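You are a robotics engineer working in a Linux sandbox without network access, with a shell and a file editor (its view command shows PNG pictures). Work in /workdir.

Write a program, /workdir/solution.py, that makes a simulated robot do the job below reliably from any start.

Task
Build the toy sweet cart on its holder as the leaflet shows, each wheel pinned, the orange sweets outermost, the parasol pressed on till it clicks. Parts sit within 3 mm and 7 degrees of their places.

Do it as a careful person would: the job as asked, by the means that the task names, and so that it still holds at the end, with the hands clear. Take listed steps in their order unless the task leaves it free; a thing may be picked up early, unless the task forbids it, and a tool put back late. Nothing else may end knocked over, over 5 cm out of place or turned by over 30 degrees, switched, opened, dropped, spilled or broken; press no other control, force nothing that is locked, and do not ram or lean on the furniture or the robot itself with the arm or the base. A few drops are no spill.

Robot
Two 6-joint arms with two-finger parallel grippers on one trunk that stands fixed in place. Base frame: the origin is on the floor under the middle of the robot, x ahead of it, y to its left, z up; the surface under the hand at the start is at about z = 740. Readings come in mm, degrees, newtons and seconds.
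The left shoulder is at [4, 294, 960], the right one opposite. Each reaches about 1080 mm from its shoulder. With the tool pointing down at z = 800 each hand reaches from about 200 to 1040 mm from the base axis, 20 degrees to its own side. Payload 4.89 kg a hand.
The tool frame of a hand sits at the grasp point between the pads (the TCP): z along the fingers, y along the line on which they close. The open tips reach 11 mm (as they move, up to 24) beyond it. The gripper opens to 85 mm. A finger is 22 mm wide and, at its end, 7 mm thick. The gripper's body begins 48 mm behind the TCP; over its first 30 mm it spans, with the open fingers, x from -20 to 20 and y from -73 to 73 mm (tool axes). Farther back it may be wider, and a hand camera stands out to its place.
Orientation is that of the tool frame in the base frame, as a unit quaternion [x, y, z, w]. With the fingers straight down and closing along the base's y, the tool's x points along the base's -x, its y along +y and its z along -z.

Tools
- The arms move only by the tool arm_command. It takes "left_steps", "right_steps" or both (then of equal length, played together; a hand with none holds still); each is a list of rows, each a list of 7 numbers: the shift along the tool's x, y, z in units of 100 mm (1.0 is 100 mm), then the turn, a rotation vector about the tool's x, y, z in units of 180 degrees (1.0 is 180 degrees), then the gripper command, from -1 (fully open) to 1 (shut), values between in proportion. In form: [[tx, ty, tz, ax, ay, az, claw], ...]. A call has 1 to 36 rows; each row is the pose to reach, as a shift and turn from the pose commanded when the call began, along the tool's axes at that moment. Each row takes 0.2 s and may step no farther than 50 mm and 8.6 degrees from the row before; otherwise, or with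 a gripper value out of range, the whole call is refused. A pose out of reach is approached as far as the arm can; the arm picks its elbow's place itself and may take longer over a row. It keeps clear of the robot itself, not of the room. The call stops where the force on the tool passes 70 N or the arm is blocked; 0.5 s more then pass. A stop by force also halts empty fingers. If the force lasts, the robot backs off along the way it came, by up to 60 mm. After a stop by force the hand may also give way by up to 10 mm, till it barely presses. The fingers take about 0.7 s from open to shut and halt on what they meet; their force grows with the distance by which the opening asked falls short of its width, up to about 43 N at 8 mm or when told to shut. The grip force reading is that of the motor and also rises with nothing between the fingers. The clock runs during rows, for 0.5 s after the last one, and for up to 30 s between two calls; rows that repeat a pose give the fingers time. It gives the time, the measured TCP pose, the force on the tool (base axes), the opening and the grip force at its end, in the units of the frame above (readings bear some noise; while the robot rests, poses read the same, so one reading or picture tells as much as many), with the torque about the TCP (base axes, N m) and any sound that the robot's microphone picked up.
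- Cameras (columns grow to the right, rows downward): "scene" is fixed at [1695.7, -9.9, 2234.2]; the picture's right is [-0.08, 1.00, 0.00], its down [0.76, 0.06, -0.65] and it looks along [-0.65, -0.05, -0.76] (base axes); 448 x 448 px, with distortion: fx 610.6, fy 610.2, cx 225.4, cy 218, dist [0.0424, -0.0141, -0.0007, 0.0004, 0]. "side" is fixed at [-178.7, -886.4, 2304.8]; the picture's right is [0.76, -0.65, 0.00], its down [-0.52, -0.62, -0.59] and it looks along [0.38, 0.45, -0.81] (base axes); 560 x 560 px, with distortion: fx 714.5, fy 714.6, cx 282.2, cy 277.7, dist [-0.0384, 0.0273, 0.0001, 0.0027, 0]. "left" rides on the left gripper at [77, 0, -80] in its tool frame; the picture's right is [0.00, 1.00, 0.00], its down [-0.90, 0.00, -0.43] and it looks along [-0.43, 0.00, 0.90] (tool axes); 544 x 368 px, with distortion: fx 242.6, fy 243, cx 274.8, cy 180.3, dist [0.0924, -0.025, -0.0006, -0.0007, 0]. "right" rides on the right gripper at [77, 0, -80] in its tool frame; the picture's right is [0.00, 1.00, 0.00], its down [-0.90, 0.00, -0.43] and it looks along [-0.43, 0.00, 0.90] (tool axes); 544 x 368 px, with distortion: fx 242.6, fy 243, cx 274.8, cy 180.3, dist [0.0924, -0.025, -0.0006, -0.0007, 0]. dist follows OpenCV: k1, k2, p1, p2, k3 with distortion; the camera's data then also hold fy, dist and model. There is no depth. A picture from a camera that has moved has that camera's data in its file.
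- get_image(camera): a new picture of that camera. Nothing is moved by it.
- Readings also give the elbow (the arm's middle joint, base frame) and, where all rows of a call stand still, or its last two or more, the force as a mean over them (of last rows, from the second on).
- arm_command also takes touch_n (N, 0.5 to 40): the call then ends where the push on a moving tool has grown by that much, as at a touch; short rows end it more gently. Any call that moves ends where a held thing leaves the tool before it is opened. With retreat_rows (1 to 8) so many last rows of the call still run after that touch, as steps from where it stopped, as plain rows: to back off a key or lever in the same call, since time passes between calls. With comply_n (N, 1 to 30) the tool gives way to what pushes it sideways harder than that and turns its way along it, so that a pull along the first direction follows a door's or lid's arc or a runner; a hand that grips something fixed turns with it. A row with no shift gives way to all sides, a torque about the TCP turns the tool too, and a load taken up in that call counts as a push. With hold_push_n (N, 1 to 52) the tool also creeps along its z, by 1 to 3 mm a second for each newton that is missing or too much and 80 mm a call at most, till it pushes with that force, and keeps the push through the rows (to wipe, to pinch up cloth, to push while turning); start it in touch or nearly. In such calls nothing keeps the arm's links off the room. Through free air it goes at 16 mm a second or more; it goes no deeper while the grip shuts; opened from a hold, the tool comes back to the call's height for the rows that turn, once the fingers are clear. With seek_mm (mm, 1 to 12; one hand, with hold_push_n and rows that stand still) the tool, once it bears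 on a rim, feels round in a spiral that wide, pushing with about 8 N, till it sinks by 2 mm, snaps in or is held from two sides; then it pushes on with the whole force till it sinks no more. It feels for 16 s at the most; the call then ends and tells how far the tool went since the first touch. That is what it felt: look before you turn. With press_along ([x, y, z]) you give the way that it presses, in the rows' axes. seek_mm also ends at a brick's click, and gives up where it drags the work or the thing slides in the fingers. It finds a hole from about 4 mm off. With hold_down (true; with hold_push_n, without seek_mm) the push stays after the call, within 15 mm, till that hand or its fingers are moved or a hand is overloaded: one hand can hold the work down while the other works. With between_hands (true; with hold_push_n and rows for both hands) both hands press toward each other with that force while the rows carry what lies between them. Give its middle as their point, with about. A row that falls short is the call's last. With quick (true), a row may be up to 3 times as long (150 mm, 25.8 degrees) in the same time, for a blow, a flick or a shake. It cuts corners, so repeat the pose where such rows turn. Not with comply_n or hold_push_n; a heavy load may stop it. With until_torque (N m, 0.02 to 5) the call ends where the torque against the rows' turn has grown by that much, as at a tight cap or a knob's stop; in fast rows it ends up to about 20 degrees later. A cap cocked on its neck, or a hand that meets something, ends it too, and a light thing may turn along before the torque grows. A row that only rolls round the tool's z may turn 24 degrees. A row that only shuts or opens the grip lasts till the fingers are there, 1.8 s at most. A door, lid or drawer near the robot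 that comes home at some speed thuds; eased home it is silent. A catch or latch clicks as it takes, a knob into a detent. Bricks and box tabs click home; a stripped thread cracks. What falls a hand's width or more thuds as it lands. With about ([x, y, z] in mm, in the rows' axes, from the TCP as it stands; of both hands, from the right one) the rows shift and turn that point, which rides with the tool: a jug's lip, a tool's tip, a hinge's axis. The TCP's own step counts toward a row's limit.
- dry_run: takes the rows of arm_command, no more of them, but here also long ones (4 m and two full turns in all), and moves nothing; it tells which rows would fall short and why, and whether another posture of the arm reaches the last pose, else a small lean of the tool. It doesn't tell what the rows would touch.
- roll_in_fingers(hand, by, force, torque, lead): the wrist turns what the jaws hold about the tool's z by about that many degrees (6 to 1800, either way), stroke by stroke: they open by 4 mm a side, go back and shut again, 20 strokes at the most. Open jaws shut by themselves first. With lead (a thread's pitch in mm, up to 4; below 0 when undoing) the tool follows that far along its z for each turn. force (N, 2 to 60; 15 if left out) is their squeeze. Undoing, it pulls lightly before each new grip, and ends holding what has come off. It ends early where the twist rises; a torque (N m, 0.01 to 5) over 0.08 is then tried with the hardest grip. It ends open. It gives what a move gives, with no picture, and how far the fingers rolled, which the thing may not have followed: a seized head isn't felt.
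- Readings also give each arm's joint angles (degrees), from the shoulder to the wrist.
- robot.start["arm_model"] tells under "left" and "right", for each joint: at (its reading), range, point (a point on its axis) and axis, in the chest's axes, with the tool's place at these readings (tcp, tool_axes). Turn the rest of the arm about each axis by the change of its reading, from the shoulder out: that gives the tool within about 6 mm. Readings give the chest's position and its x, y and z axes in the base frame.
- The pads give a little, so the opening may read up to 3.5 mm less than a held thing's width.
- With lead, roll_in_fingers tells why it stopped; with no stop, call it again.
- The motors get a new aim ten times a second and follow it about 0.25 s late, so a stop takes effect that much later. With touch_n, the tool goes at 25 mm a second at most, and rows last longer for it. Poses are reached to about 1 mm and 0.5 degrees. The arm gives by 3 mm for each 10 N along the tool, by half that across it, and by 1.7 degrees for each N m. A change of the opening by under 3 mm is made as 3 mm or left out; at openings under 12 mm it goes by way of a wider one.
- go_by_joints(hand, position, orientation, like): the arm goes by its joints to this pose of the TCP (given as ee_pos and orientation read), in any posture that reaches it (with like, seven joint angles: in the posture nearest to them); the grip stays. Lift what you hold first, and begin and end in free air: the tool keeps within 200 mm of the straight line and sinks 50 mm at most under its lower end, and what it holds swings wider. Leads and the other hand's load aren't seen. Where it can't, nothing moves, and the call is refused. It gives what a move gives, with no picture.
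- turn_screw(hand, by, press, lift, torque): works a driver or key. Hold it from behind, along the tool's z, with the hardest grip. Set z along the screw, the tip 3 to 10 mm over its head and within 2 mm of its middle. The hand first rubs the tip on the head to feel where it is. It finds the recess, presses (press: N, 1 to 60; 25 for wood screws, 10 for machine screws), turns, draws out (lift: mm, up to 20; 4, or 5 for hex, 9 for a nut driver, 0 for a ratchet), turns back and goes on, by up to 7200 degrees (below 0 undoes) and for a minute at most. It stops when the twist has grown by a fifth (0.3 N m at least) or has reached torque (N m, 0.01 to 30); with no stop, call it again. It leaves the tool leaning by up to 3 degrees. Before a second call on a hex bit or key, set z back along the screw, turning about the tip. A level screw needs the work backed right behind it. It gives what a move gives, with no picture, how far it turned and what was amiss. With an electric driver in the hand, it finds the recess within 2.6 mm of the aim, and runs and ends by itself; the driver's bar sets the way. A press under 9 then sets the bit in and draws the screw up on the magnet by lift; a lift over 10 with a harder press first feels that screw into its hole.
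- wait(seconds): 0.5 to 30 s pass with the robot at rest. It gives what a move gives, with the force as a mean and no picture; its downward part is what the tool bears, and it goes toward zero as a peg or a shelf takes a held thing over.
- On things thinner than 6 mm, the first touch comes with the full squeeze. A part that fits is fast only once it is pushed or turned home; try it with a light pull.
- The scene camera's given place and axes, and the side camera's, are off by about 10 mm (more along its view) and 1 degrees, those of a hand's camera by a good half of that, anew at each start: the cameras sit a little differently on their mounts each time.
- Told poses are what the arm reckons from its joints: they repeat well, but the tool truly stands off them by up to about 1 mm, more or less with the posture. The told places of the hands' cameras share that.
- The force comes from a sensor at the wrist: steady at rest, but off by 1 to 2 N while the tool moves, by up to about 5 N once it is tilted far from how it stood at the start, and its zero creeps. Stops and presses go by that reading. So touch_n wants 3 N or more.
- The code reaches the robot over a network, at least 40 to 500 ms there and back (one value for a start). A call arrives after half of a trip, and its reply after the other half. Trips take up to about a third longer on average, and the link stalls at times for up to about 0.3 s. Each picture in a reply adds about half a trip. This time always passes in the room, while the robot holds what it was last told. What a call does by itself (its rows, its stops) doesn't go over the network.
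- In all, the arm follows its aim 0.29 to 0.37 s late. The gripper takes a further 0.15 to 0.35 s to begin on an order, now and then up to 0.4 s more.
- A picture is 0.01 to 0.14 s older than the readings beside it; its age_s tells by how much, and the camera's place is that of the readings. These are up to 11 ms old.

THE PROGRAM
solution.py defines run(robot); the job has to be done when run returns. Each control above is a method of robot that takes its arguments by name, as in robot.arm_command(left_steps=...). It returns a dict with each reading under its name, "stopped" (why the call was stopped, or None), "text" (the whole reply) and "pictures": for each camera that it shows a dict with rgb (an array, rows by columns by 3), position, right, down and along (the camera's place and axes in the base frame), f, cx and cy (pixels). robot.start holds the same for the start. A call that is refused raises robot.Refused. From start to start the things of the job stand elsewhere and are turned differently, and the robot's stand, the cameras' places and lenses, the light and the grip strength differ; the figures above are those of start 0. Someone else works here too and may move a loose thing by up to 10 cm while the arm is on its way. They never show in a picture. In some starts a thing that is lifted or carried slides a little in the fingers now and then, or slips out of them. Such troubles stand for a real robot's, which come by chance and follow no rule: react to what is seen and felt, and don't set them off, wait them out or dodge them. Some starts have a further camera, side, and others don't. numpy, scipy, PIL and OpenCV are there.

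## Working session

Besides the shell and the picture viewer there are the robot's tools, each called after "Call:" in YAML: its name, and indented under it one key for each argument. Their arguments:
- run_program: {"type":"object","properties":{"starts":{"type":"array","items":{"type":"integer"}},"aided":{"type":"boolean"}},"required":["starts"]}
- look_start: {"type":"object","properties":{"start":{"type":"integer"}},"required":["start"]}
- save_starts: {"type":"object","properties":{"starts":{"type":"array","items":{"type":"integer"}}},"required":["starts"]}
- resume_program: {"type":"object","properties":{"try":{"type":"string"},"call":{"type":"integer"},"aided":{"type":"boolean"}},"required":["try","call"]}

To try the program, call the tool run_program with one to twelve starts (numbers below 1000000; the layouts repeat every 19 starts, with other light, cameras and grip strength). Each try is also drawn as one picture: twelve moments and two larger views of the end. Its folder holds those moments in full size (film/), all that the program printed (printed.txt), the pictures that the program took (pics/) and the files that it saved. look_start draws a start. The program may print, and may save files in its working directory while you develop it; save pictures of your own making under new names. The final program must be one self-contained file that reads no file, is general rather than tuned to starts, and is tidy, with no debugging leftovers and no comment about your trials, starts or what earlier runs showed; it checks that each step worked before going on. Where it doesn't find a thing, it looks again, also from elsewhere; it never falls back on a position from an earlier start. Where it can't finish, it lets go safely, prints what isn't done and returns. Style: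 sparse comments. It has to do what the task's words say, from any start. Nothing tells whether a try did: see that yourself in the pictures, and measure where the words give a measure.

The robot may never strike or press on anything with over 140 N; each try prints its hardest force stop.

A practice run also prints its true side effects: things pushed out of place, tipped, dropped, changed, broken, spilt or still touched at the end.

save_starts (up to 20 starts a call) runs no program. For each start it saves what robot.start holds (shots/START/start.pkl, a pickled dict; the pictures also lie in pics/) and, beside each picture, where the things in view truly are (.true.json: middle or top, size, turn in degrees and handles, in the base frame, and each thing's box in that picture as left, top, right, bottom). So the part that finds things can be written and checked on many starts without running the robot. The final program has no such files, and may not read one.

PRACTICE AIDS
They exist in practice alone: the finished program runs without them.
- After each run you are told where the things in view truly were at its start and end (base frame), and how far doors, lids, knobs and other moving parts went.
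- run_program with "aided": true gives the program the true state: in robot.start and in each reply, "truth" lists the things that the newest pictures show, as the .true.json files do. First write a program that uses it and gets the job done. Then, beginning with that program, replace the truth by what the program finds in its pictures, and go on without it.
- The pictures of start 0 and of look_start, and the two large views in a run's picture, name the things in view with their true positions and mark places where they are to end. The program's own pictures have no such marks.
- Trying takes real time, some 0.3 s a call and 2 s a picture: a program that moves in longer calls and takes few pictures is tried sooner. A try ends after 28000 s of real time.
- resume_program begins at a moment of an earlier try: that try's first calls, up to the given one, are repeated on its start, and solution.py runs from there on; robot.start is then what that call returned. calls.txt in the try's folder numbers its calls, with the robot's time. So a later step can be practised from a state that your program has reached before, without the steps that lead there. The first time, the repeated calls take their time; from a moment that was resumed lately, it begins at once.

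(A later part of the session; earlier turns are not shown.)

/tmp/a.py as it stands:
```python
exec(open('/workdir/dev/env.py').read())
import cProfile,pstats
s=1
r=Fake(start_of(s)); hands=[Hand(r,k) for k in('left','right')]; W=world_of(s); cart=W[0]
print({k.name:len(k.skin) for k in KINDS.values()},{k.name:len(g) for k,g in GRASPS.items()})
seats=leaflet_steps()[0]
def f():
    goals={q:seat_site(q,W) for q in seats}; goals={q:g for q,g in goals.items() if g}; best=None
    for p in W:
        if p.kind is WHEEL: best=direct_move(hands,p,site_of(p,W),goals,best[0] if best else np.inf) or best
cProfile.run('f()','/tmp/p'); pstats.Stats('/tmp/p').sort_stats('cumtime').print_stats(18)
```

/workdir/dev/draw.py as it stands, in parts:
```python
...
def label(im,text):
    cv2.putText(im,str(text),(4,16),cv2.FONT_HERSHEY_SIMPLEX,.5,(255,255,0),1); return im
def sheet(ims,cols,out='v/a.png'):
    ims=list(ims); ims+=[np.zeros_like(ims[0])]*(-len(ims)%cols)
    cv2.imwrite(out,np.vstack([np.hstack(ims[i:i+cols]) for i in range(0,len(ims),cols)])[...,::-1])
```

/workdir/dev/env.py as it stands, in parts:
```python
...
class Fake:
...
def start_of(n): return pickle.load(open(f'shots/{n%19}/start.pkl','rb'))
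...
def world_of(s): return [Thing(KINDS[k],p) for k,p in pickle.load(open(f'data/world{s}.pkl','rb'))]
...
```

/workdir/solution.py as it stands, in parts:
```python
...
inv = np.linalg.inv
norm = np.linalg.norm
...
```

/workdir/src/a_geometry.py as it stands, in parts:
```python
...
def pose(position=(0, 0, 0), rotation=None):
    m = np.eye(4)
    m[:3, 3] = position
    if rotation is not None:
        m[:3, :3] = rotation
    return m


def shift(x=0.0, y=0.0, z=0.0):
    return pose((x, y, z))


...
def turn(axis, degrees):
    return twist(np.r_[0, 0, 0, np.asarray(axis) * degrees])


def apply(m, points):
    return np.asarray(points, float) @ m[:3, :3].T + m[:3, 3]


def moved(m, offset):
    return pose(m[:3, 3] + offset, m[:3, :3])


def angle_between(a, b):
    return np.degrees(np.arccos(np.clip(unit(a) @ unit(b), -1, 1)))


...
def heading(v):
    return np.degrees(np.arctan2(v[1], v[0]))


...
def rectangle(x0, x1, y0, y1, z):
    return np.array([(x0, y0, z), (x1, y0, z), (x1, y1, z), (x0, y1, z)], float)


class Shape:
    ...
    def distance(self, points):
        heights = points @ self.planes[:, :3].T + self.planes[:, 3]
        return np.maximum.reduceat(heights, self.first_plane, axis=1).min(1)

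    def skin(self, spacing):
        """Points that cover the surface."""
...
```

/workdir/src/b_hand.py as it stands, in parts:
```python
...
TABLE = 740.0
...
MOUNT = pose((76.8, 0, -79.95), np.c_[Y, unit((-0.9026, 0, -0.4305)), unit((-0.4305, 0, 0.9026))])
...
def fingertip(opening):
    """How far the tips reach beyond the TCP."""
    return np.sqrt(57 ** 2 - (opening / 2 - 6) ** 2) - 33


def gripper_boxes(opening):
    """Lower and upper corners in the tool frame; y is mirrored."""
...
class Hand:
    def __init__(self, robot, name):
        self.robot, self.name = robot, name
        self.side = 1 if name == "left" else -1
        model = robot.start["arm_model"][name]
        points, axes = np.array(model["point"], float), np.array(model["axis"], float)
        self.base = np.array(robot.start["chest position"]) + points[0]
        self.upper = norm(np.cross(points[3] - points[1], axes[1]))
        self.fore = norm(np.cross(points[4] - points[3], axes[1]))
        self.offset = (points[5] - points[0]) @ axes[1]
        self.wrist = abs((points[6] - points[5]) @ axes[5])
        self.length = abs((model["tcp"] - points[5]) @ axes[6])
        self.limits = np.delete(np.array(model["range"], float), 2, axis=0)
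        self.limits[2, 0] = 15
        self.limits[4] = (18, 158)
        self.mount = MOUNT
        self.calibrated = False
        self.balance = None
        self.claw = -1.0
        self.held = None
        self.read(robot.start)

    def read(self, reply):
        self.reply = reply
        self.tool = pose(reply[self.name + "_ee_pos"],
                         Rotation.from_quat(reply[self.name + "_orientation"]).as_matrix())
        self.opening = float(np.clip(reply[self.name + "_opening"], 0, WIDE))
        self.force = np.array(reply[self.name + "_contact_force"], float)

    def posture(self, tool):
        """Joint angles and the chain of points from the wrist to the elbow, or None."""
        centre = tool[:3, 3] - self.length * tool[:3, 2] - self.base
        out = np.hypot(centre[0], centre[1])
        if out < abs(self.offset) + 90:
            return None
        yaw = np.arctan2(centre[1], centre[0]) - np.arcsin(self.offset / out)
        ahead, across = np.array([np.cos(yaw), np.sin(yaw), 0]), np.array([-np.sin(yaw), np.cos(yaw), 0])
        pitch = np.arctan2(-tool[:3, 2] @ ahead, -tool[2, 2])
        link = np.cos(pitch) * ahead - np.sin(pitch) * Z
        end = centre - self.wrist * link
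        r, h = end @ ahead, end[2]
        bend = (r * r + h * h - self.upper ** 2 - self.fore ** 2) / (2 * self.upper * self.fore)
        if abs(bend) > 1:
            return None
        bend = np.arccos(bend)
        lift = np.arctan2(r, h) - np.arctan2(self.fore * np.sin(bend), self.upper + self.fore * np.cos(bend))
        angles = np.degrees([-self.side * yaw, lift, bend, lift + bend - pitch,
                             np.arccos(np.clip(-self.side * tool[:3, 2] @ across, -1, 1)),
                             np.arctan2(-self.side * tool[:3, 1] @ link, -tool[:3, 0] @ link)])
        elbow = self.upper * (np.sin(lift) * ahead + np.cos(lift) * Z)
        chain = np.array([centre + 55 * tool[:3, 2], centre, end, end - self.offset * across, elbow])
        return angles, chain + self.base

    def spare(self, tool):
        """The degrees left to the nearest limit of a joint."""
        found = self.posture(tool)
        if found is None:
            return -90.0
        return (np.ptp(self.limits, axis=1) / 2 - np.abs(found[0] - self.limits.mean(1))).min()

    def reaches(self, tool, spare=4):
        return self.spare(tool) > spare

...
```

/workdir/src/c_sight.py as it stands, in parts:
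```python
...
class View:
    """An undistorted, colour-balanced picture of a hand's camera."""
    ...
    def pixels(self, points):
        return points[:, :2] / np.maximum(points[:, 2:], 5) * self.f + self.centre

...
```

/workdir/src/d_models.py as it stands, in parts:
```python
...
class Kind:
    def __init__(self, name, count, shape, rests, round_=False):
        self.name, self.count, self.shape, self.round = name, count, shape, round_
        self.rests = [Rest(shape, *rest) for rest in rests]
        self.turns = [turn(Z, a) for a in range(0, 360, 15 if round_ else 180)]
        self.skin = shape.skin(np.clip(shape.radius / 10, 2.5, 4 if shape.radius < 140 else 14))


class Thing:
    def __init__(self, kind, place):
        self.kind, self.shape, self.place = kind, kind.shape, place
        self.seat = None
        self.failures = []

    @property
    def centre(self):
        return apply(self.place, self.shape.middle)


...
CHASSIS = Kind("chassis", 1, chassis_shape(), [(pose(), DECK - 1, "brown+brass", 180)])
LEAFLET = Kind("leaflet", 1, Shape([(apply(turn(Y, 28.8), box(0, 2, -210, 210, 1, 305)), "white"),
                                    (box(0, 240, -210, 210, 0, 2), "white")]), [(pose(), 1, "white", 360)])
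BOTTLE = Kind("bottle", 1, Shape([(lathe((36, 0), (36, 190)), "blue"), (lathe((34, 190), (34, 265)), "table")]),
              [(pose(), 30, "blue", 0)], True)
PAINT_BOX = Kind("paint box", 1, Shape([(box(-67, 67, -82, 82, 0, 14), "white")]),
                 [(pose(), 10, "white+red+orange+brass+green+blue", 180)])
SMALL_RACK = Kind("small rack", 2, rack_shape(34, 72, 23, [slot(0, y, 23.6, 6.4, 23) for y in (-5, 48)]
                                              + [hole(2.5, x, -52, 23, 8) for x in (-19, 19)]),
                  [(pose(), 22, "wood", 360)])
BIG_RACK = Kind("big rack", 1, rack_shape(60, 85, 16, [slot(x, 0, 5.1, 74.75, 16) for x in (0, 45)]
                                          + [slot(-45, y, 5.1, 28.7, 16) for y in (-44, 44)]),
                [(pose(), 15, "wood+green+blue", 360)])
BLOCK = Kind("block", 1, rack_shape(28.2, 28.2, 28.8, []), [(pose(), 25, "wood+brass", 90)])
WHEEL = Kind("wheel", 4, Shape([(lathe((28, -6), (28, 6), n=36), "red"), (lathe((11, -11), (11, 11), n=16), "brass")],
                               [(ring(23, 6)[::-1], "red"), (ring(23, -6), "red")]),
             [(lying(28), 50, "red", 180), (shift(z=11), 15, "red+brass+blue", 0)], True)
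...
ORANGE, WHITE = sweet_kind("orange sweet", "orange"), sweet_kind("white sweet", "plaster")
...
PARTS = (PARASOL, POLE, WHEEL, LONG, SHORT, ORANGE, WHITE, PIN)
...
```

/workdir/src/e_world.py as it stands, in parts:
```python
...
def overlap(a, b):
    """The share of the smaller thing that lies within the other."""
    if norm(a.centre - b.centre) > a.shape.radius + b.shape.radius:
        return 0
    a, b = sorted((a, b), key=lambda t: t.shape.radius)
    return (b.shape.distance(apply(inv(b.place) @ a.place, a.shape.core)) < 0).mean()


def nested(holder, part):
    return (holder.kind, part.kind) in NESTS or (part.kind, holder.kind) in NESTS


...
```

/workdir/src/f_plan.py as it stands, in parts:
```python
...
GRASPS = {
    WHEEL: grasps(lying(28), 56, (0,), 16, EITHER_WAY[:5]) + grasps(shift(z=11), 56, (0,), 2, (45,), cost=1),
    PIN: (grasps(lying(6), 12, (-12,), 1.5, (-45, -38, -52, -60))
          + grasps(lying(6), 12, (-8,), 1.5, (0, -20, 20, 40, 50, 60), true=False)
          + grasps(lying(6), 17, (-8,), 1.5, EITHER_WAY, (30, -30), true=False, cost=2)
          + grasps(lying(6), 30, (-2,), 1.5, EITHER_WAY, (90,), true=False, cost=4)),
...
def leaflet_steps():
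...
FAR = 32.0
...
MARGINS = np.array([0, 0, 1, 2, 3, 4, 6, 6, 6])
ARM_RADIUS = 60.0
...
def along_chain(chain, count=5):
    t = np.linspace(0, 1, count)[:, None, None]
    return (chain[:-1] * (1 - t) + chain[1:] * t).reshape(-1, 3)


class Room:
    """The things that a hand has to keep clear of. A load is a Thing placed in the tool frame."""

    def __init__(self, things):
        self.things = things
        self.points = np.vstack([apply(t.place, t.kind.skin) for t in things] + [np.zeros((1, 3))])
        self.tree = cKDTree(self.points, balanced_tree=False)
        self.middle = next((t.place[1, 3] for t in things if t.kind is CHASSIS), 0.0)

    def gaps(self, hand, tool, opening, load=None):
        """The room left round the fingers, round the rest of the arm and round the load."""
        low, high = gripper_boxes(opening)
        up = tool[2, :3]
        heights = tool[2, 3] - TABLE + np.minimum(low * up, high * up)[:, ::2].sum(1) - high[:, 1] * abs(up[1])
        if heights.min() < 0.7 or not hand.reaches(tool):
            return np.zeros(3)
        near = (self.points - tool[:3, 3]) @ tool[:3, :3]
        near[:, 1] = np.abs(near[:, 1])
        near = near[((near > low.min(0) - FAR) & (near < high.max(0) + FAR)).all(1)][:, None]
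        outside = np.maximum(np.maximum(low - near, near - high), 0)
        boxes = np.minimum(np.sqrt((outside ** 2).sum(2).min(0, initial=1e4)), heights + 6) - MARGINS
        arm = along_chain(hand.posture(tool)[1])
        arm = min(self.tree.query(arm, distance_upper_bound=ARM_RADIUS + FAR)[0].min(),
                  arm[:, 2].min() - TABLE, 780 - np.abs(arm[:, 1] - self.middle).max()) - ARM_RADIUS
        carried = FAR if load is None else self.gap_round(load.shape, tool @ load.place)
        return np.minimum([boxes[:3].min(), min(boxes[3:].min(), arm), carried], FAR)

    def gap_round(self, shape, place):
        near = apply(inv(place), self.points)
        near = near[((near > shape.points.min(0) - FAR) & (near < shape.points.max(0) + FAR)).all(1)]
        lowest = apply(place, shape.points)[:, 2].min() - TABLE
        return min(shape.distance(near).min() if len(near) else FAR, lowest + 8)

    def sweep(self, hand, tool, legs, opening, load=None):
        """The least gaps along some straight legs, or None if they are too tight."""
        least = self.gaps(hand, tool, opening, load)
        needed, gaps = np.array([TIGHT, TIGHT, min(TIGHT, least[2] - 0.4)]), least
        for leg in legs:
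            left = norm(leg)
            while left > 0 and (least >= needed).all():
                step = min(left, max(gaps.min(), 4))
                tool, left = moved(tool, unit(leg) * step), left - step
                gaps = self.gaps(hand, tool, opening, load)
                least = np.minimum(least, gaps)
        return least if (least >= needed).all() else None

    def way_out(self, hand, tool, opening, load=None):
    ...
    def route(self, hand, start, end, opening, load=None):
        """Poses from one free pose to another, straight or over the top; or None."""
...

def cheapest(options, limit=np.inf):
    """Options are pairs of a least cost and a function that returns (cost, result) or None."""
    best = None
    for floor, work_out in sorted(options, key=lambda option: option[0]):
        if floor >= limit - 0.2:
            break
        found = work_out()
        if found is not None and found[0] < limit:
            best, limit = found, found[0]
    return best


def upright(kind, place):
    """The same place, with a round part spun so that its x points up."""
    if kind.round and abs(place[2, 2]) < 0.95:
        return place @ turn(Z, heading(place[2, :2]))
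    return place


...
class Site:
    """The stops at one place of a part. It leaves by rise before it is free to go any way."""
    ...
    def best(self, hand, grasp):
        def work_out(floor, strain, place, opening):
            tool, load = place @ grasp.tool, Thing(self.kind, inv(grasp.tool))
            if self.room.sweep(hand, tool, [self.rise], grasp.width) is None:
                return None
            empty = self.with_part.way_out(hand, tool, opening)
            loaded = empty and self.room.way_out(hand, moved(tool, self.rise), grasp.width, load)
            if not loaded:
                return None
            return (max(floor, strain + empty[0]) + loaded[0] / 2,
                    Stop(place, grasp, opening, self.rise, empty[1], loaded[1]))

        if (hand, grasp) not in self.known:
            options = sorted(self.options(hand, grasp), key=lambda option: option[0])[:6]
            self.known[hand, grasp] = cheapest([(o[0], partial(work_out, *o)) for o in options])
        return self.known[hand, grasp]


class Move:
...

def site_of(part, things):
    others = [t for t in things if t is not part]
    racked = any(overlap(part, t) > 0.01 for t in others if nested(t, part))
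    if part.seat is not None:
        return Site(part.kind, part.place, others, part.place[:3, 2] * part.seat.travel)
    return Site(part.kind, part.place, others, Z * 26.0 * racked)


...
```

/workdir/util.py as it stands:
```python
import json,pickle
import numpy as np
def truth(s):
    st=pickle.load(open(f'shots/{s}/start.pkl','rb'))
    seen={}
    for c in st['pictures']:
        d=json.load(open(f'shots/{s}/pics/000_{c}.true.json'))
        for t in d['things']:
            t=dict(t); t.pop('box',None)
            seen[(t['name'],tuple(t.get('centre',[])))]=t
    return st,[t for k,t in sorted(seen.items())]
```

```bash
cd /workdir; python3 - <<'E'
s=open('src/f_plan.py').read()
a=s.index('class Room:'); b=s.index('    def sweep(')
s=s[:a]+'''class Room:
    """The things that a hand has to keep clear of. A load is a Thing placed in the tool frame."""

    def __init__(self, things):
        points = np.vstack([apply(t.place, t.kind.skin) for t in things] + [np.zeros((1, 3))])
        self.points = np.ascontiguousarray(points.T, np.float32)
        self.tree = cKDTree(points, balanced_tree=False)
        self.middle = next((t.place[1, 3] for t in things if t.kind is CHASSIS), 0.0)

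    def within(self, frame, low, high):
        """The points near a box in a frame, as three rows of coordinates in that frame."""
        back = inv(frame).astype(np.float32)
        points = back[:3, :3] @ self.points + back[:3, 3:]
        near = (points > np.float32(low - FAR)[:, None]) & (points < np.float32(high + FAR)[:, None])
        return points[:, near[0] & near[1] & near[2]]

    def gaps(self, hand, tool, opening, load=None):
        """The room left round the fingers, round the rest of the arm and round the load."""
        low, high = gripper_boxes(opening)
        up = tool[2, :3]
        heights = tool[2, 3] - TABLE + np.minimum(low * up, high * up)[:, ::2].sum(1) - high[:, 1] * abs(up[1])
        if heights.min() < 0.7 or not hand.reaches(tool):
            return np.zeros(3)
        x, y, z = self.within(tool, np.array([-57, -75, -150]), high.max(0))
        squares = sum(np.maximum(np.abs(row - middle[:, None]) - half[:, None], 0) ** 2 for row, middle, half
                      in zip((x, np.abs(y), z), np.float32(low + high).T / 2, np.float32(high - low).T / 2))
        boxes = np.minimum(np.sqrt(squares.min(1, initial=1e4)), heights + 6) - MARGINS
        arm = along_chain(hand.posture(tool)[1])
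        arm = min(self.tree.query(arm, distance_upper_bound=ARM_RADIUS + FAR)[0].min(),
                  arm[:, 2].min() - TABLE, 780 - np.abs(arm[:, 1] - self.middle).max()) - ARM_RADIUS
        carried = FAR if load is None else self.gap_round(load.shape, tool @ load.place)
        return np.minimum([boxes[:3].min(), min(boxes[3:].min(), arm), carried], FAR)

    def gap_round(self, shape, place):
        near = self.within(place, shape.points.min(0), shape.points.max(0)).T
        lowest = apply(place, shape.points)[:, 2].min() - TABLE
        return min(shape.distance(near).min() if len(near) else FAR, lowest + 8)

'''+s[b:]
a=s.index('def cheapest('); b=s.index('def upright(')
s=s[:a]+'''def cheapest(options, limit=np.inf, enough=3):
    """Options are pairs of a least cost and a function that returns (cost, result) or None."""
    best = None
    for floor, work_out in sorted(options, key=lambda option: option[0]):
        if floor >= limit - 0.4 or (enough <= 0 and floor >= limit - 2.5):
            break
        found = work_out()
        enough -= found is not None
        if found is not None and found[0] < limit:
            best, limit = found, found[0]
    return best


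'''+s[b:]
s=s.replace("for o in options])","for o in options], enough=1)")
open('src/f_plan.py','w').write(s)
s=open('src/d_models.py').read()
s=s.replace('''    def __init__(self, name, count, shape, rests, round_=False):''','''    def __init__(self, name, count, shape, rests, round_=False, spacing=4):''')
s=s.replace("shape.skin(np.clip(shape.radius / 10, 2.5, 4 if shape.radius < 140 else 14))","shape.skin(spacing)")
s=s.replace('[(pose(), 1, "white", 360)])','[(pose(), 1, "white", 360)], spacing=12)').replace('[(pose(), 30, "blue", 0)], True)','[(pose(), 30, "blue", 0)], True, 14)').replace('green+blue", 180)])','green+blue", 180)], spacing=14)')
s=s.replace('[(pose(), 22, "wood", 360)])','[(pose(), 22, "wood", 360)], spacing=6)').replace('"wood+green+blue", 360)])','"wood+green+blue", 360)], spacing=6)').replace('"wood+brass", 90)])','"wood+brass", 90)], spacing=6)')
open('src/d_models.py','w').write(s)
s=open('src/b_hand.py').read()
a=s.index('    def posture('); b=s.index('    def spare(')
s=s[:a]+'''    def posture(self, tool):
        """Joint angles and the chain of points from the wrist to the elbow, or None."""
        if tool.tobytes() != self.last[0]:
            self.last = tool.tobytes(), self.solve(tool)
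        return self.last[1]

'''+s[a:b].replace('''    def posture(self, tool):
        """Joint angles and the chain of points from the wrist to the elbow, or None."""
''','''    def solve(self, tool):
''')+s[b:]
s=s.replace("        self.mount = MOUNT\n","        self.last = None, None\n        self.mount = MOUNT\n")
open('src/b_hand.py','w').write(s)
E
export OMP_NUM_THREADS=1 OPENBLAS_NUM_THREADS=1; python3 /tmp/a.py | cut -c1-170
```

```text
{'chassis': 6234, 'leaflet': 2071, 'bottle': 432, 'paint box': 250, 'big rack': 1396, 'small rack': 740, 'block': 316, 'parasol': 1104, 'pole': 376, 'wheel': 566, 'long b
Sat Dec 26 13:39:54 2026    /tmp/p

         629441 function calls (629420 primitive calls) in 1.121 seconds

   Ordered by: cumulative time
   List reduced from 155 to 18 due to restriction <18>

   ncalls  tottime  percall  cumtime  percall filename:lineno(function)
        1    0.000    0.000    1.121    1.121 {built-in method builtins.exec}
        1    0.000    0.000    1.121    1.121 <string>:1(<module>)
        1    0.000    0.000    1.121    1.121 /tmp/a.py:7(f)
        4    0.002    0.000    1.070    0.268 /workdir/src/f_plan.py:279(direct_move)
      558    0.001    0.000    0.844    0.002 /workdir/src/f_plan.py:235(floor)
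      579    0.028    0.000    0.843    0.001 /workdir/src/f_plan.py:215(options)
     3208    0.233    0.000    0.765    0.000 /workdir/src/f_plan.py:103(gaps)
     4059    0.002    0.000    0.575    0.000 /workdir/src/f_plan.py:227(<genexpr>)
     25/4    0.000    0.000    0.223    0.056 /workdir/src/f_plan.py:177(cheapest)
       12    0.000    0.000    0.223    0.019 /workdir/src/f_plan.py:281(work_out)
       24    0.000    0.000    0.223    0.009 /workdir/src/f_plan.py:238(best)
       21    0.000    0.000    0.222    0.011 /workdir/src/f_plan.py:239(work_out)
       42    0.002    0.000    0.196    0.005 /workdir/src/f_plan.py:138(way_out)
     2391    0.155    0.000    0.185    0.000 /workdir/src/f_plan.py:96(within)
       63    0.002    0.000    0.183    0.003 /workdir/src/f_plan.py:125(sweep)
     4488    0.017    0.000    0.154    0.000 /workdir/src/b_hand.py:95(spare)
     2206    0.015    0.000    0.140    0.000 {built-in method builtins.sum}
     3484    0.001    0.000    0.139    0.000 /workdir/src/b_hand.py:102(reaches)
```

```bash
cd /workdir; python3 - <<'E'
s=open('src/f_plan.py').read()
a=s.index('def site_of(')
s=s[:a]+'''def without(things, *gone):
    return [t for t in things if t not in gone]


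def site_of(part, things):
    others = without(things, part)
    if part.seat is not None:
        return Site(part.kind, part.place, others, part.place[:3, 2] * part.seat.travel)
    racked = any(overlap(part, t) > 0.01 for t in others if nested(t, part))
    return Site(part.kind, part.place, others, Z * 26.0 * racked)


def in_the_way(part, seat, chassis):
    place = chassis.place @ seat.place
    return any(Room([part]).gap_round(seat.kind.shape, place @ shift(z=z)) < 6 for z in np.linspace(0, seat.travel, 4)
               if norm(part.centre - place[:3, 3]) < 200)


class Planner:
    """Plans moves among things that stand still. The first thing is the chassis."""

    def __init__(self, hands, things):
        self.hands, self.things, self.chassis = hands, things, things[0]
        self.goals = {}

    def goal(self, seat, part):
        """The site of a seat once the part is picked up; None while another is in the way."""
        place = self.chassis.place @ seat.place
        near = part if norm(part.centre - place[:3, 3]) < 220 else None
        if (seat, near) not in self.goals:
            others = without(self.things, near)
            blocked = any(in_the_way(t, seat, self.chassis) for t in others if t.kind in PARTS and t.seat is None)
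            self.goals[seat, near] = None if blocked else Site(seat.kind, place, others, place[:3, 2] * seat.travel, True)
        return self.goals[seat, near]

    def effort(self, part, site, hand, grasp):
        across = max(hand.side * (self.chassis.place[1, 3] - site.place[1, 3]), 0)
        return grasp.cost + 1.5 * part.failures.count((hand, grasp)) + across / 150

    def direct(self, part, seats, limit=np.inf, site=None):
        """The cost and the move that takes a part to one of the seats; or None."""
        def work_out(hand, grasp, seat, cost):
            take = site.best(hand, grasp)
            leave = take and self.goal(seat, part).best(hand, grasp)
            return leave and (cost + take[0] + leave[0], Move(hand, part, take[1], leave[1], seat))

        site, options = site or site_of(part, self.things), []
        for hand, grasp, seat in itertools.product(self.hands, GRASPS[part.kind], seats):
            cost = self.effort(part, site, hand, grasp)
            goal = grasp.true and seat.kind is part.kind and cost + site.floor(hand, grasp) < limit and self.goal(seat, part)
            if goal:
                cost += norm(site.place[:2, 3] - goal.place[:2, 3]) / 400
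                options.append((cost + site.floor(hand, grasp) + goal.floor(hand, grasp),
                                partial(work_out, hand, grasp, seat, cost)))
        return cheapest(options, limit)

    def takes(self, part):
        """For each hand the cost and the stop of the best way to take a part, the cheapest first."""
        def work_out(hand, grasp, cost):
            take = site.best(hand, grasp)
            return take and (cost + take[0], hand, take[1])

        site, found = site_of(part, self.things), []
        for hand in self.hands:
            costs = [(grasp, self.effort(part, site, hand, grasp)) for grasp in GRASPS[part.kind]]
            found.append(cheapest([(cost + site.floor(hand, grasp), partial(work_out, hand, grasp, cost))
                                   for grasp, cost in costs]))
        return sorted(filter(None, found), key=lambda take: take[0])

    def free_spots(self, part):
        """Spots on the table, off the chassis and clear of other things, the handiest first."""
        grid = np.stack(np.meshgrid(np.arange(-180, 200, 20), np.arange(-480, 481, 20)), -1).reshape(-1, 2)
        grid = grid[np.abs(grid).max(1) > 150 + part.shape.radius] + self.chassis.place[:2, 3]
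        clear = cKDTree(Room(without(self.things, part)).points[:2].T).query(grid)[0] - part.shape.radius
        worth = np.minimum(clear, 70) - 0.1 * norm(grid - part.centre[:2], axis=1) - 1000 * (clear < 12)
        worth -= 0.15 * np.abs(grid[:, 1] - self.chassis.place[1, 3]) + 0.3 * np.maximum(440 - grid[:, 0], 0)
        while worth.max() > -500:
            spot = grid[worth.argmax()]
            worth[norm(grid - spot, axis=1) < 90] = -1000
            yield spot

    def aside(self, part, seats=()):
        """The cost and the move that sets a part down where it is easy to take to one of the seats."""
        best, others = None, without(self.things, part)
        for k, spot in enumerate(itertools.islice(self.free_spots(part), 8)):
            if k == 0:
                takes = self.takes(part)
            if not takes or (best is not None and best[0] < takes[0][0] + 5 + 2 * k + 7 * bool(seats)):
                break
            rest = part.kind.rests[0]
            for yaw in range(0, rest.period or 1, 45):
                site = Site(part.kind, shift(*spot, TABLE) @ turn(Z, yaw) @ rest.place, others)
                leaves = [(cost + leave[0], Move(hand, part, take, leave[1])) for cost, hand, take in takes
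                          for leave in [site.best(hand, take.grasp)] if leave]
                if leaves:
                    cost, move = min(leaves, key=lambda leave: leave[0])
                    limit = np.inf if best is None else best[0]
                    onward = self.direct(part, seats, limit - cost, site) if seats else (0,)
                    if onward and cost + onward[0] < limit:
                        best = cost + onward[0], move
        return best

    def next_move(self, seats):
        """The best move toward filling one of the seats: straight there, or making way for that."""
        parts = [t for t in self.things if t.seat is None and any(seat.kind is t.kind for seat in seats)]
        best = None
        for part in sorted(parts, key=lambda t: norm(t.centre - self.chassis.centre))[::-1]:
            best = self.direct(part, seats, best[0] if best else np.inf) or best
        for part in parts if best is None or best[0] > 15 else ():
            found = self.aside(part, seats)
            if found and (best is None or found[0] < best[0] + 3 - 4 * part.asides):
                best = found
                break
        return best[1] if best else self.clearing_move(parts, seats)

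    def clearing_move(self, parts, seats):
        spots = [t.centre for t in parts] + [apply(self.chassis.place, seat.place[:3, 3]) for seat in seats]
        loose = [t for t in self.things if t.kind in PARTS and t.seat is None and t.asides < 3]
        away = {t: min(norm(t.centre - spot) + 999 * np.array_equal(t.centre, spot) for spot in spots) - t.shape.radius
                for t in loose}
        for blocker in sorted((t for t in loose if away[t] < 150), key=away.get):
            found = self.aside(blocker)
            if found:
                return found[1]
        return None

    def early_move(self, steps):
        """A move for a part that is in the way of a wheel, or that would be shut in by its turn."""
        moves = []
        for part in self.things:
            if part.kind not in PARTS or part.seat or part.asides or norm(part.centre - self.chassis.centre) > 230:
                continue
            k = next(k for k, seats in enumerate(steps) if any(seat.kind is part.kind for seat in seats))
            earlier = [seat for seats in steps[:k + 1] for seat in seats if seat.part is None]
            gone = {seat.kind for seats in steps[:k] for seat in seats}
            later = Planner(self.hands, [t for t in self.things if t.seat or t.kind not in gone]
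                            + [Thing(seat.kind, self.chassis.place @ seat.place) for seat in earlier]).takes(part)
            blocks = any(in_the_way(part, seat, self.chassis) for seat in earlier if seat.kind is WHEEL)
            if blocks or not later or later[0][0] > 4:
                now = self.takes(part)
                if now and (blocks or not later or later[0][0] > now[0][0] + 1.5):
                    moves.append((now[0][0], part, [seat for seat in steps[k] if seat.part is None]))
        for _, part, seats in sorted(moves, key=lambda move: move[0]):
            found = self.aside(part, seats) or self.aside(part)
            if found:
                return found[1]
        return None
'''
open('src/f_plan.py','w').write(s)
s=open('src/d_models.py').read()
s=s.replace("        self.failures = []\n","        self.failures, self.asides = [], 0\n")
open('src/d_models.py','w').write(s)
E
cat > dev/t_plan.py <<'E'
exec(open('/workdir/dev/env.py').read())
def rehearse(hands,W,verbose=False):
    cart=W[0]; out=[]; steps=leaflet_steps()
    def do(m,tag=''):
        p=m.part; others=without(W,p); R=Room(others)
        g=[R.gaps(m.hand,st.tool,st.opening)[:2].min() for st in (m.take,m.leave)]
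        load=Thing(p.kind,inv(m.take.grasp.tool))
        r=R.route(m.hand,moved(m.take.tool,m.take.rise+sum(m.take.loaded)),moved(m.leave.tool,m.leave.rise+sum(m.leave.loaded)),m.take.grasp.width,load)
        out.append('%s%s%s%s:%d/%d'%(tag if m.seat or tag else '~',p.kind.name[:2] if p.kind is not WHITE else 'ws',m.hand.name[0].upper(),'' if r else 'NOROUTE',g[0],angle_between(m.take.tool[:3,2],-Z)))
        p.place=m.leave.place
        if m.seat: p.seat,m.seat.part=m.seat,p
        else: p.asides+=1
    while (m:=Planner(hands,W).early_move(steps)): do(m,'^')
    for seats in steps:
        while (free:=[q for q in seats if q.part is None]):
            m=Planner(hands,W).next_move(free)
            if m: do(m)
            else:
                q=free[0]; p=[p for p in W if p.kind is q.kind and p.seat is None][0]
                out.append('\n  FAIL %s %s %d'%(p.kind.name,tuple((p.centre-cart.place[:3,3])[:2].astype(int).tolist()),heading(p.place[:3,2 if p.kind.round else 0])))
                p.seat,q.part,p.place=q,p,cart.place@q.place
    return out
if __name__=='__main__':
  for s in eval(sys.argv[1]):
    r=Fake(start_of(s)); hands=[Hand(r,k) for k in('left','right')]; t0=time.time()
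    print(s,' '.join(rehearse(hands,world_of(s))),round(time.time()-t0),flush=True)
E
export OMP_NUM_THREADS=1 OPENBLAS_NUM_THREADS=1; (timeout 560 python3 dev/t_plan.py "range(0,10)" > v/o1.txt 2>&1 &  timeout 560 python3 dev/t_plan.py "range(10,19)" > v/o2.txt 2>&1; wait); cat v/o1.txt v/o2.txt
```

```text
0 ^wsL:11/0 ^shL:5/45 whL:25/0 whR:26/0 whL:25/0 whR:13/0 piL:6/44 piR:6/37 piR:6/37 ~piL:8/0 piL:7/52 shR:21/0 ~wsL:7/55 ~wsL:16/0 ~wsL:16/0 ~wsL:16/0 ~wsL:16/0 ~orR:12/0 ~loL:17/0 ~orR:16/0 ~orR:16/0 ~loL:7/20 
  FAIL short board (82, -23) 170 wsR:16/0 orR:16/0 wsL:16/0 orR:17/0 loL:21/0 loL:21/0 poR:32/0 paR:32/0 51
1 ^orL:13/40 ^piR:8/44 ^piR:2/25 whR:25/0 whR:25/0 whL:25/0 whL:16/0 piR:7/59 piR:7/37 ~piL:8/25 piR:7/59 ~loR:13/0 ~shL:14/0 ~wsR:16/0 ~wsR:16/0 ~wsR:16/0 ~loL:21/0 ~orL:16/0 ~orL:16/0 ~wsR:16/0 
  FAIL pin (-83, -24) 63 shL:21/0 shL:21/0 orL:16/0 wsR:16/0 wsR:16/0 orR:16/0 loR:21/0 loL:21/0 poR:32/0 paR:32/0 54
2 whL:8/0 whR:16/0 whR:25/0 whL:25/0 piR:7/59 piR:7/38 ~piR:9/45 piL:7/59 ~piL:8/0 piL:7/52 shL:6/0 shL:14/20 wsR:16/0 orR:15/0 orR:8/0 wsL:9/39 loL:8/0 loL:21/0 poR:32/0 paR:32/0 24
3 ^whR:9/24 whL:13/0 whR:12/0 whR:26/0 whL:7/0 piL:8/51 ~piL:11/0 piL:7/59 ~piR:9/0 piR:7/45 ~loL:6/39 ~loL:21/0 ~orL:2/19 
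  FAIL pin (28, 90) -10 shL:21/0 shL:21/0 wsR:13/0 orR:16/0 wsR:17/0 orR:17/0 loL:21/0 loL:21/0 poR:32/0 paR:32/0 30
4 ^loL:5/0 whR:25/0 whR:26/0 whL:10/28 whL:10/44 ~piR:8/0 piR:7/52 ~piR:8/0 piR:6/45 ~piL:8/0 piL:7/59 ~orL:12/19 ~shL:20/0 ~wsL:10/0 ~wsL:16/0 ~wsL:16/0 ~orL:16/0 ~orL:16/0 ~shL:21/0 ~shL:21/0 
  FAIL pin (-49, -83) 166 shL:21/0 shL:21/0 orL:16/0 wsL:16/0 orR:17/0 wsR:17/0 loL:21/0 loL:21/0 poR:32/0 paR:32/0 42
5 ^loL:6/40 ^whL:8/28 whR:10/0 whL:20/0 whR:25/0 whR:25/24 piL:8/60 piR:2/37 ~piR:8/20 piR:7/59 ~piR:8/0 piL:7/52 shL:21/0 shR:21/24 wsR:16/0 wsR:8/40 orL:10/40 ~orR:3/55 orR:16/0 loL:21/0 loL:6/0 poR:32/0 paR:32/0 43
6 ^orR:16/0 ^shL:6/0 whR:9/0 whR:16/0 whL:25/0 whR:10/0 piR:6/51 piR:7/45 ~loL:10/0 ~orR:10/0 ~orR:16/0 ~orR:16/0 ~orL:16/0 ~orL:16/0 ~shL:14/0 ~shL:21/0 ~shL:21/0 ~loR:17/0 
  FAIL pin (53, 73) -40 
  FAIL pin (-89, -35) 70 shL:21/0 shL:21/0 orL:14/0 wsR:13/0 wsR:17/0 orR:16/0 loR:21/0 loL:21/0 poR:32/0 paR:32/0 54
7 ^whR:20/0 whL:24/0 whR:7/0 whR:24/0 whL:26/0 piL:8/51 piR:4/52 ~piR:7/19 piL:7/59 ~loL:9/39 ~piL:8/55 piR:7/59 shL:21/0 shL:21/0 wsL:9/0 wsR:16/0 orR:11/0 orR:16/0 loL:21/0 loL:21/0 poR:32/0 paR:32/0 31
8 ^orL:15/0 whL:15/0 whR:26/0 whL:10/0 whR:8/28 piRNOROUTE:7/37 ~piR:5/24 piR:7/52 ~piR:8/0 piL:6/45 ~piR:8/0 piL:7/51 shL:21/0 shL:7/0 orR:17/0 orL:16/0 wsRNOROUTE:13/40 ~loL:7/54 
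  FAIL white sweet (96, 25) 14 loR:21/0 loL:21/0 poR:32/0 paR:32/0 31
9 whL:25/0 whL:18/0 whL:26/0 whR:17/24 piL:8/44 piR:6/37 ~piR:8/0 piR:7/45 ~shL:16/40 ~piR:5/60 piL:2/45 shR:10/0 shL:21/0 wsR:13/0 wsR:9/0 orR:17/0 orR:17/0 loL:21/0 loL:22/0 poR:32/0 paR:32/0 18
10 ^whL:5/45 ^wsR:4/65 whL:11/0 whR:26/0 whR:7/0 whL:8/28 piR:6/37 piR:5/37 ~piR:6/55 piR:7/59 ~orL:2/54 ~loL:8/0 ~orL:14/20 ~orL:11/19 ~orL:11/19 ~shL:21/0 ~shL:21/0 ~shL:21/0 
  FAIL pin (81, -52) -36 shL:21/0 shL:21/0 wsR:9/0 orL:14/0 wsR:6/0 orL:11/19 loL:21/0 loL:21/0 poR:32/0 paR:32/0 42
11 ^shR:8/19 ^wsR:10/65 whL:12/0 whR:20/0 whL:26/0 whR:26/0 piL:8/44 piL:6/51 piR:7/37 ~piL:7/0 piL:7/59 shL:21/0 shR:21/0 wsR:16/0 wsR:17/0 orR:12/0 orR:17/0 loL:21/0 loL:11/19 poR:32/0 paR:32/0 29
12 ^orL:11/39 whR:24/0 whR:20/0 whR:26/0 whL:6/0 piR:7/51 piL:1/44 ~piL:8/44 piL:2/44 ~piR:8/0 piR:7/51 shL:9/0 shL:20/0 wsL:8/0 orL:14/0 wsR:10/0 orL:11/0 loL:8/0 loL:8/0 poR:32/0 paR:30/14 28
13 ^loR:16/0 whR:26/0 whL:26/0 whL:25/0 whR:12/15 piL:8/52 ~piL:6/40 piR:7/38 ~piR:8/20 piR:7/52 ~shL:16/20 ~wsL:10/0 ~wsL:16/0 ~wsL:16/0 ~loL:8/0 
  FAIL pin (1, 96) -34 shR:10/0 shR:21/0 orR:16/0 wsR:11/0 wsR:16/0 orR:10/0 loL:21/0 loR:21/0 poR:32/0 paR:32/0 38
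14 ^wsR:13/19 ^loL:5/0 ^piL:1/59 whR:26/0 whL:26/0 whR:26/0 whL:25/0 piR:7/59 piR:7/37 ~piL:6/24 piL:7/52 ~wsR:17/0 ~wsR:16/0 ~wsR:16/0 
  FAIL pin (73, 9) -148 shL:7/0 shL:21/0 orR:11/0 wsR:16/0 orL:8/0 wsR:16/0 loL:21/0 loL:4/19 poR:32/0 paR:32/0 48
15 whR:22/0 whR:25/0 whL:17/0 whL:26/0 piR:8/60 ~piR:8/45 piR:7/44 ~piR:8/0 piR:6/59 ~piL:8/0 piL:7/51 shL:14/0 ~loL:8/0 ~loL:8/0 ~orR:8/20 
  FAIL short board (159, 35) 57 wsL:17/0 orR:16/0 wsL:14/0 orL:4/40 loL:21/0 loL:21/0 poR:32/0 paR:32/0 25
16 ^whR:11/44 ^wsL:8/54 ^shL:10/54 whR:9/0 whL:26/0 whL:15/0 whL:14/28 piR:8/51 piL:3/44 ~piR:8/0 piR:7/45 ~piR:8/0 piL:6/51 shL:19/0 shL:21/0 wsR:16/0 orR:17/0 orR:17/0 wsR:17/20 loL:21/0 loL:21/0 poR:32/0 paR:32/0 36
17 whR:22/0 whL:22/0 whR:26/0 whL:26/0 piR:7/60 ~piL:4/50 piR:7/37 ~piR:10/0 piL:7/51 ~piR:8/19 piR:7/52 shL:16/0 shL:20/0 wsR:14/0 orR:16/0 wsR:17/0 orR:10/0 loL:7/0 loL:13/19 poR:32/0 paR:32/0 26
18 ^orR:9/54 whL:7/0 whR:24/0 whL:25/0 whR:26/0 piR:7/51 piR:7/38 ~shL:15/20 ~orL:11/0 ~orL:16/0 ~orL:16/0 ~wsR:14/0 ~loL:21/0 ~wsR:16/0 ~wsR:16/0 ~loL:8/0 
  FAIL pin (50, 83) -100 
  FAIL pin (100, 40) 157 shR:21/0 shL:20/0 orL:16/0 wsR:16/0 wsR:16/0 orR:16/0 loL:21/0 loL:21/0 poR:32/0 paR:32/0 51
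```

```bash
cd /workdir; cat > /tmp/a.py <<'E'
exec(open('/workdir/dev/env.py').read())
for s,xy in ((0,(82,-23)),(1,(-83,-24)),(3,(28,90)),(4,(-49,-83)),(6,(53,73)),(6,(-89,-35)),(8,(96,25)),(10,(81,-52)),(13,(1,96)),(14,(73,9)),(15,(159,35)),(18,(50,83)),(18,(100,40))):
    r=Fake(start_of(s)); hands=[Hand(r,k) for k in('left','right')]; W=world_of(s); cart=W[0]
    p=min(W[1:],key=lambda t:norm((t.centre-cart.place[:3,3])[:2]-xy))
    line=[]
    for name,TT in (('all',W),('bare',[t for t in W if t.kind not in PARTS or t is p]),('cart',[cart,p])):
        tk=Planner(hands,TT).takes(p)
        site=site_of(p,TT); n=sum(len(site.options(h,g)) for h in hands for g in GRASPS[p.kind])
        line.append('%s n=%d %s'%(name,n,[(round(c,1),h.name[0],int(angle_between(st.tool[:3,2],-Z)),int(heading(-st.tool[:3,2])),st.grasp.width) for c,h,st in tk]))
    print(s,p.kind.name,xy,*line,sep=' | ')
E
export OMP_NUM_THREADS=1 OPENBLAS_NUM_THREADS=1; python3 /tmp/a.py | sed 's/np.float64//g'
```

```text
0 | short board | (82, -23) | all n=0 [] | bare n=0 [] | cart n=8 []
1 | pin | (-83, -24) | all n=0 [] | bare n=2 [((5.8), 'l', 60, -146, 17)] | cart n=2 [((5.8), 'l', 60, -146, 17)]
3 | pin | (28, 90) | all n=0 [] | bare n=0 [] | cart n=4 [((5.3), 'l', 55, 80, 30)]
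4 | pin | (-49, -83) | all n=0 [] | bare n=2 [((7.4), 'l', 59, -163, 17)] | cart n=7 [((6.5), 'r', 55, -103, 30), ((6.7), 'l', 59, -163, 17)]
6 | pin | (53, 73) | all n=0 [] | bare n=0 [] | cart n=4 [((8.8), 'l', 60, 49, 30)]
6 | pin | (-89, -35) | all n=0 [] | bare n=5 [((5.7), 'l', 60, -139, 17), ((10.8), 'r', 60, 160, 30)] | cart n=5 [((5.7), 'l', 60, -139, 17), ((10.8), 'r', 60, 160, 30)]
8 | white sweet | (96, 25) | all n=2 [] | bare n=2 [] | cart n=2 []
10 | pin | (81, -52) | all n=0 [] | bare n=0 [] | cart n=0 []
13 | pin | (1, 96) | all n=0 [] | bare n=0 [] | cart n=0 []
14 | pin | (73, 9) | all n=0 [] | bare n=0 [] | cart n=0 []
15 | short board | (159, 35) | all n=0 [] | bare n=0 [] | cart n=0 []
18 | pin | (50, 83) | all n=0 [] | bare n=6 [((7.6), 'l', 59, 48, 17)] | cart n=6 [((4.3), 'l', 59, 109, 17)]
18 | pin | (100, 40) | all n=0 [] | bare n=0 [] | cart n=0 []
```

```bash
cd /workdir; ls ex pics | head -40; for r in 002_start4 003_start0 004_start0; do echo $r; ls runs/$r runs/$r/pics | grep -v json | tr '\n' ' '; echo; done; cat runs/004_start0/solution.py | tail -60
```

```text
ex:
ba.py
base.py
cal0.pkl
col.py
fit2.py
fit3.py
fit4.py
fit5.py
fit6.py
fitgeo.py
fitparts.py
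he0.pkl
o2.py
ortho.py

pics:
002_start4
runs/002_start4: pics  runs/002_start4/pics: 000_left.png 000_right.png 000_scene.png 000_side.png 
003_start0
runs/003_start0: calls.txt film film.png pics printed.txt shots.pkl solution.py  runs/003_start0/pics: 000_left.png 000_right.png 000_scene.png 000_side.png 002_left.png 004_left.png 007_left.png 009_left.png 011_left.png 014_left.png 016_left.png 020_left.png 022_left.png 025_left.png 027_left.png 031_left.png 033_left.png 036_left.png 038_left.png 041_left.png 043_left.png 047_right.png 050_right.png 052_right.png 054_right.png 058_right.png 061_right.png 065_right.png 067_right.png 
004_start0
runs/004_start0: calls.txt film film.png pics printed.txt shots.pkl solution.py  runs/004_start0/pics: 000_left.png 000_right.png 000_scene.png 000_side.png 005_right.png 007_right.png 009_right.png 010_right.png 011_left.png 014_right.png 015_left.png 017_right.png 018_left.png 020_right.png 021_left.png 024_right.png 025_left.png 027_right.png 031_right.png 033_right.png 036_right.png 037_right.png 039_right.png 042_right.png 047_right.png 050_right.png 052_right.png 056_right.png 059_right.png 061_right.png 065_right.png 067_right.png 070_right.png 074_right.png 076_right.png 079_right.png 083_left.png 085_left.png 088_left.png 092_left.png 094_left.png 097_left.png 
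        if h in('left','right'): d['p']=s.last[h+'_ee_pos']; d['q']=s.last[h+'_orientation']; d['J']=s.last[h+'_joint angles']
        s.shots.append(d)
        print('shot',len(s.shots)-1,tag,round(time.time()-t,2),[k for k in r if k!='pictures'][:6])
        return pic
    def look(s,h,target,dist,az,el,tag=''):
        # camera looks at target; az: horizontal direction of view (deg), el: angle below horizontal
        a,e=np.radians(az),np.radians(el)
        along=np.array([np.cos(a)*np.cos(e),np.sin(a)*np.cos(e),-np.sin(e)])
        right=np.array([-np.sin(a),np.cos(a),0.])
        down=np.cross(along,right)
        Rc=np.c_[right,down,along]
        Rtc=np.c_[[0,1,0],U([-.903,0,-.43]),U([-.43,0,.903])]
        R=Rc@Rtc.T
        p=np.array(target)-dist*along-R@np.array([77,0,-80.])
        s.move(h,p,R)
        return s.shot(h,tag)
    def save(s,n='shots.pkl'):
        pickle.dump(s.shots,open(n,'wb'))
def down(yaw=0):
    return Rot.from_euler('z',yaw,degrees=True).as_matrix()@np.diag([-1.,1,-1])
def run(robot):
    h=H(robot)
    def cam(target,dist,az,el,hand='right'):
        return h.look(hand,target,dist,az,el,'grip')
    h.move('left',[520,60,1050],down(0))
    for yaw in (90,0):
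        h.move('left',[520,60,1050],down(yaw),grip=-1)
        cam([520,60,1130],330,90,15)
        for g in ((-1,-0.3,0.3,0.7,1.0) if yaw==90 else (-1,1)):
            h.grip['left']=g
            h.last=robot.arm_command(left_steps=[[0,0,0,0,0,0,g]]*2)
            print('grip',g,h.last['left_opening'],h.last['left_finger_force'])
            if g==-1:
                h.shot('right','gripfar'); h.shots[-1]['other']=(h.last['left_ee_pos'],h.last['left_orientation'],h.last['left_opening'])
                cam([520,60,1070],190,90,10)
            h.shot('right','g%.1f'%g); h.shots[-1]['other']=(h.last['left_ee_pos'],h.last['left_orientation'],h.last['left_opening'])
            if yaw==90: h.shot('left','g%.1f'%g); h.shots[-1]['opening']=h.last['left_opening']
        cam([520,60,1130],330,90,15)
    h.move('left',[500,300,1050],down(0),grip=-1)
    h.move('right',[550,-300,1050],down(0))
    for az,el in ((0,40),(-60,60),(-120,45)):
        h.look('right',[718,-514,768],150,az,el,'wheel')
    h.move('right',[600,-300,1000],down(0))
    for az,el,d in ((-90,35,170),(-45,35,170),(0,35,190)):
        h.look('right',[760,-360,770],d,az,el,'parasol')
    h.move('right',[600,-300,1000],down(0))
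    for az,el in ((0,35),(-90,35),(-90,80)):
        h.look('right',[603,-354,761],150,az,el,'sweet')
    h.move('right',[600,-300,1000],down(0))
    for az,el in ((60,80),(60,45),(130,60)):
        h.look('right',[729,-166,746],150,az,el,'pin')
    h.move('right',[550,-300,1050],down(0))
    h.look('left',[752,97,756],150,-16,40,'long')
    h.look('left',[752,97,756],150,-16,80,'long')
    h.look('left',[650,54,761],150,-90,50,'white')
    h.move('left',[500,300,1050],down(0),grip=-1)
    h.look('left',[600,180,760],300,0,85,'racks')
    h.look('left',[600,180,760],300,-90,55,'racks')
    h.look('left',[850,180,800],300,-50,45,'leaflet')
    h.save()
```

```bash
cd /workdir; cat > /tmp/a.py <<'E'
exec(open('/workdir/dev/env.py').read())
S=pickle.load(open('runs/004_start0/shots.pkl','rb'))
print([(i,d['tag'],d.get('other',[0,0,0])[2]) for i,d in enumerate(S[:24])], S[3].keys())
r=Fake(start_of(0)); h=Hand(r,'right'); h.mount=pickle.load(open('data/cal.pkl','rb'))[0][1]; h.calibrated=True
def link(o):
    hh,tip=o/2,fingertip(o); phi=np.arcsin(37/57.5)-np.arcsin((hh-5.7)/57.5)
    return [(hh,tip),(hh+7,tip),(hh+7.5,tip-44.5),(hh+25.5,tip-51),(30.6+31.7*np.cos(phi-.12),-83.5+31.7*np.sin(phi-.12)),(30.6,-83.5),(13.2,-77.5)]
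ims=[]
for d in S:
    if 'other' in d and d['tag'] in('g-1.0','g0.3','g1.0'):
        pic=d['pic'] if 'pic' in d else d
        v=View(pic,h); T=pose(d['other'][0],Rotation.from_quat(d['other'][1]).as_matrix()); o=max(d['other'][2],0)
        # rectified onto the tool plane facing the camera
        face=abs(T[:3,0]@v.pose[:3,2])>.7
        u,w=np.meshgrid(np.arange(-110,110,.4),np.arange(-170,40,.4))
        P=np.stack([0*u,u,w] if face else [u,0*u,w],-1).reshape(-1,3)
        uv=v.pixels(apply(inv(v.pose)@T,P)).reshape(*u.shape,2).astype(np.float32)
        im=cv2.remap((255*(pic['rgb']/255.)**.5).astype(np.uint8) if 0 else (255*np.clip(v.rgb/v.rgb.max(),0,1)**.45).astype(np.uint8),uv[...,0],uv[...,1],cv2.INTER_CUBIC)
        px=lambda a,b:(int((a+110)/.4),int((b+170)/.4))
        lo,hi=gripper_boxes(o)
        for l,g in zip(lo,hi):
            k=1 if face else 0
            cv2.rectangle(im,px(l[k],l[2]),px(g[k],g[2]),(0,255,255),1)
        if face:
            for a,b in link(o): cv2.circle(im,px(a,b),2,(255,0,0),-1); cv2.circle(im,px(-a,b),14,(255,0,0),1)
        ims.append(label(im,o))
sheet(ims,3)
E
python3 /tmp/a.py
```

```text
[(0, 'grip', 0), (1, 'gripfar', 85.0), (2, 'grip', 0), (3, 'g-1.0', 85.0), (4, 'g-1.0', 0), (5, 'g-0.3', 55.4), (6, 'g-0.3', 0), (7, 'g0.3', 29.2), (8, 'g0.3', 0), (9, 'g0.7', 12.5), (10, 'g0.7', 0), (11, 'g1.0', 0.0), (12, 'g1.0', 0), (13, 'grip', 0), (14, 'grip', 0), (15, 'gripfar', 85.0), (16, 'grip', 0), (17, 'g-1.0', 85.0), (18, 'g1.0', 0.0), (19, 'grip', 0), (20, 'wheel', 0), (21, 'wheel', 0), (22, 'wheel', 0), (23, 'parasol', 0)] dict_keys(['position', 'right', 'down', 'along', 'f', 'cx', 'cy', 'fy', 'dist', 'model', 'age_s', 'rgb', 'tag', 'cam', 'p', 'q', 'J', 'other'])
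```

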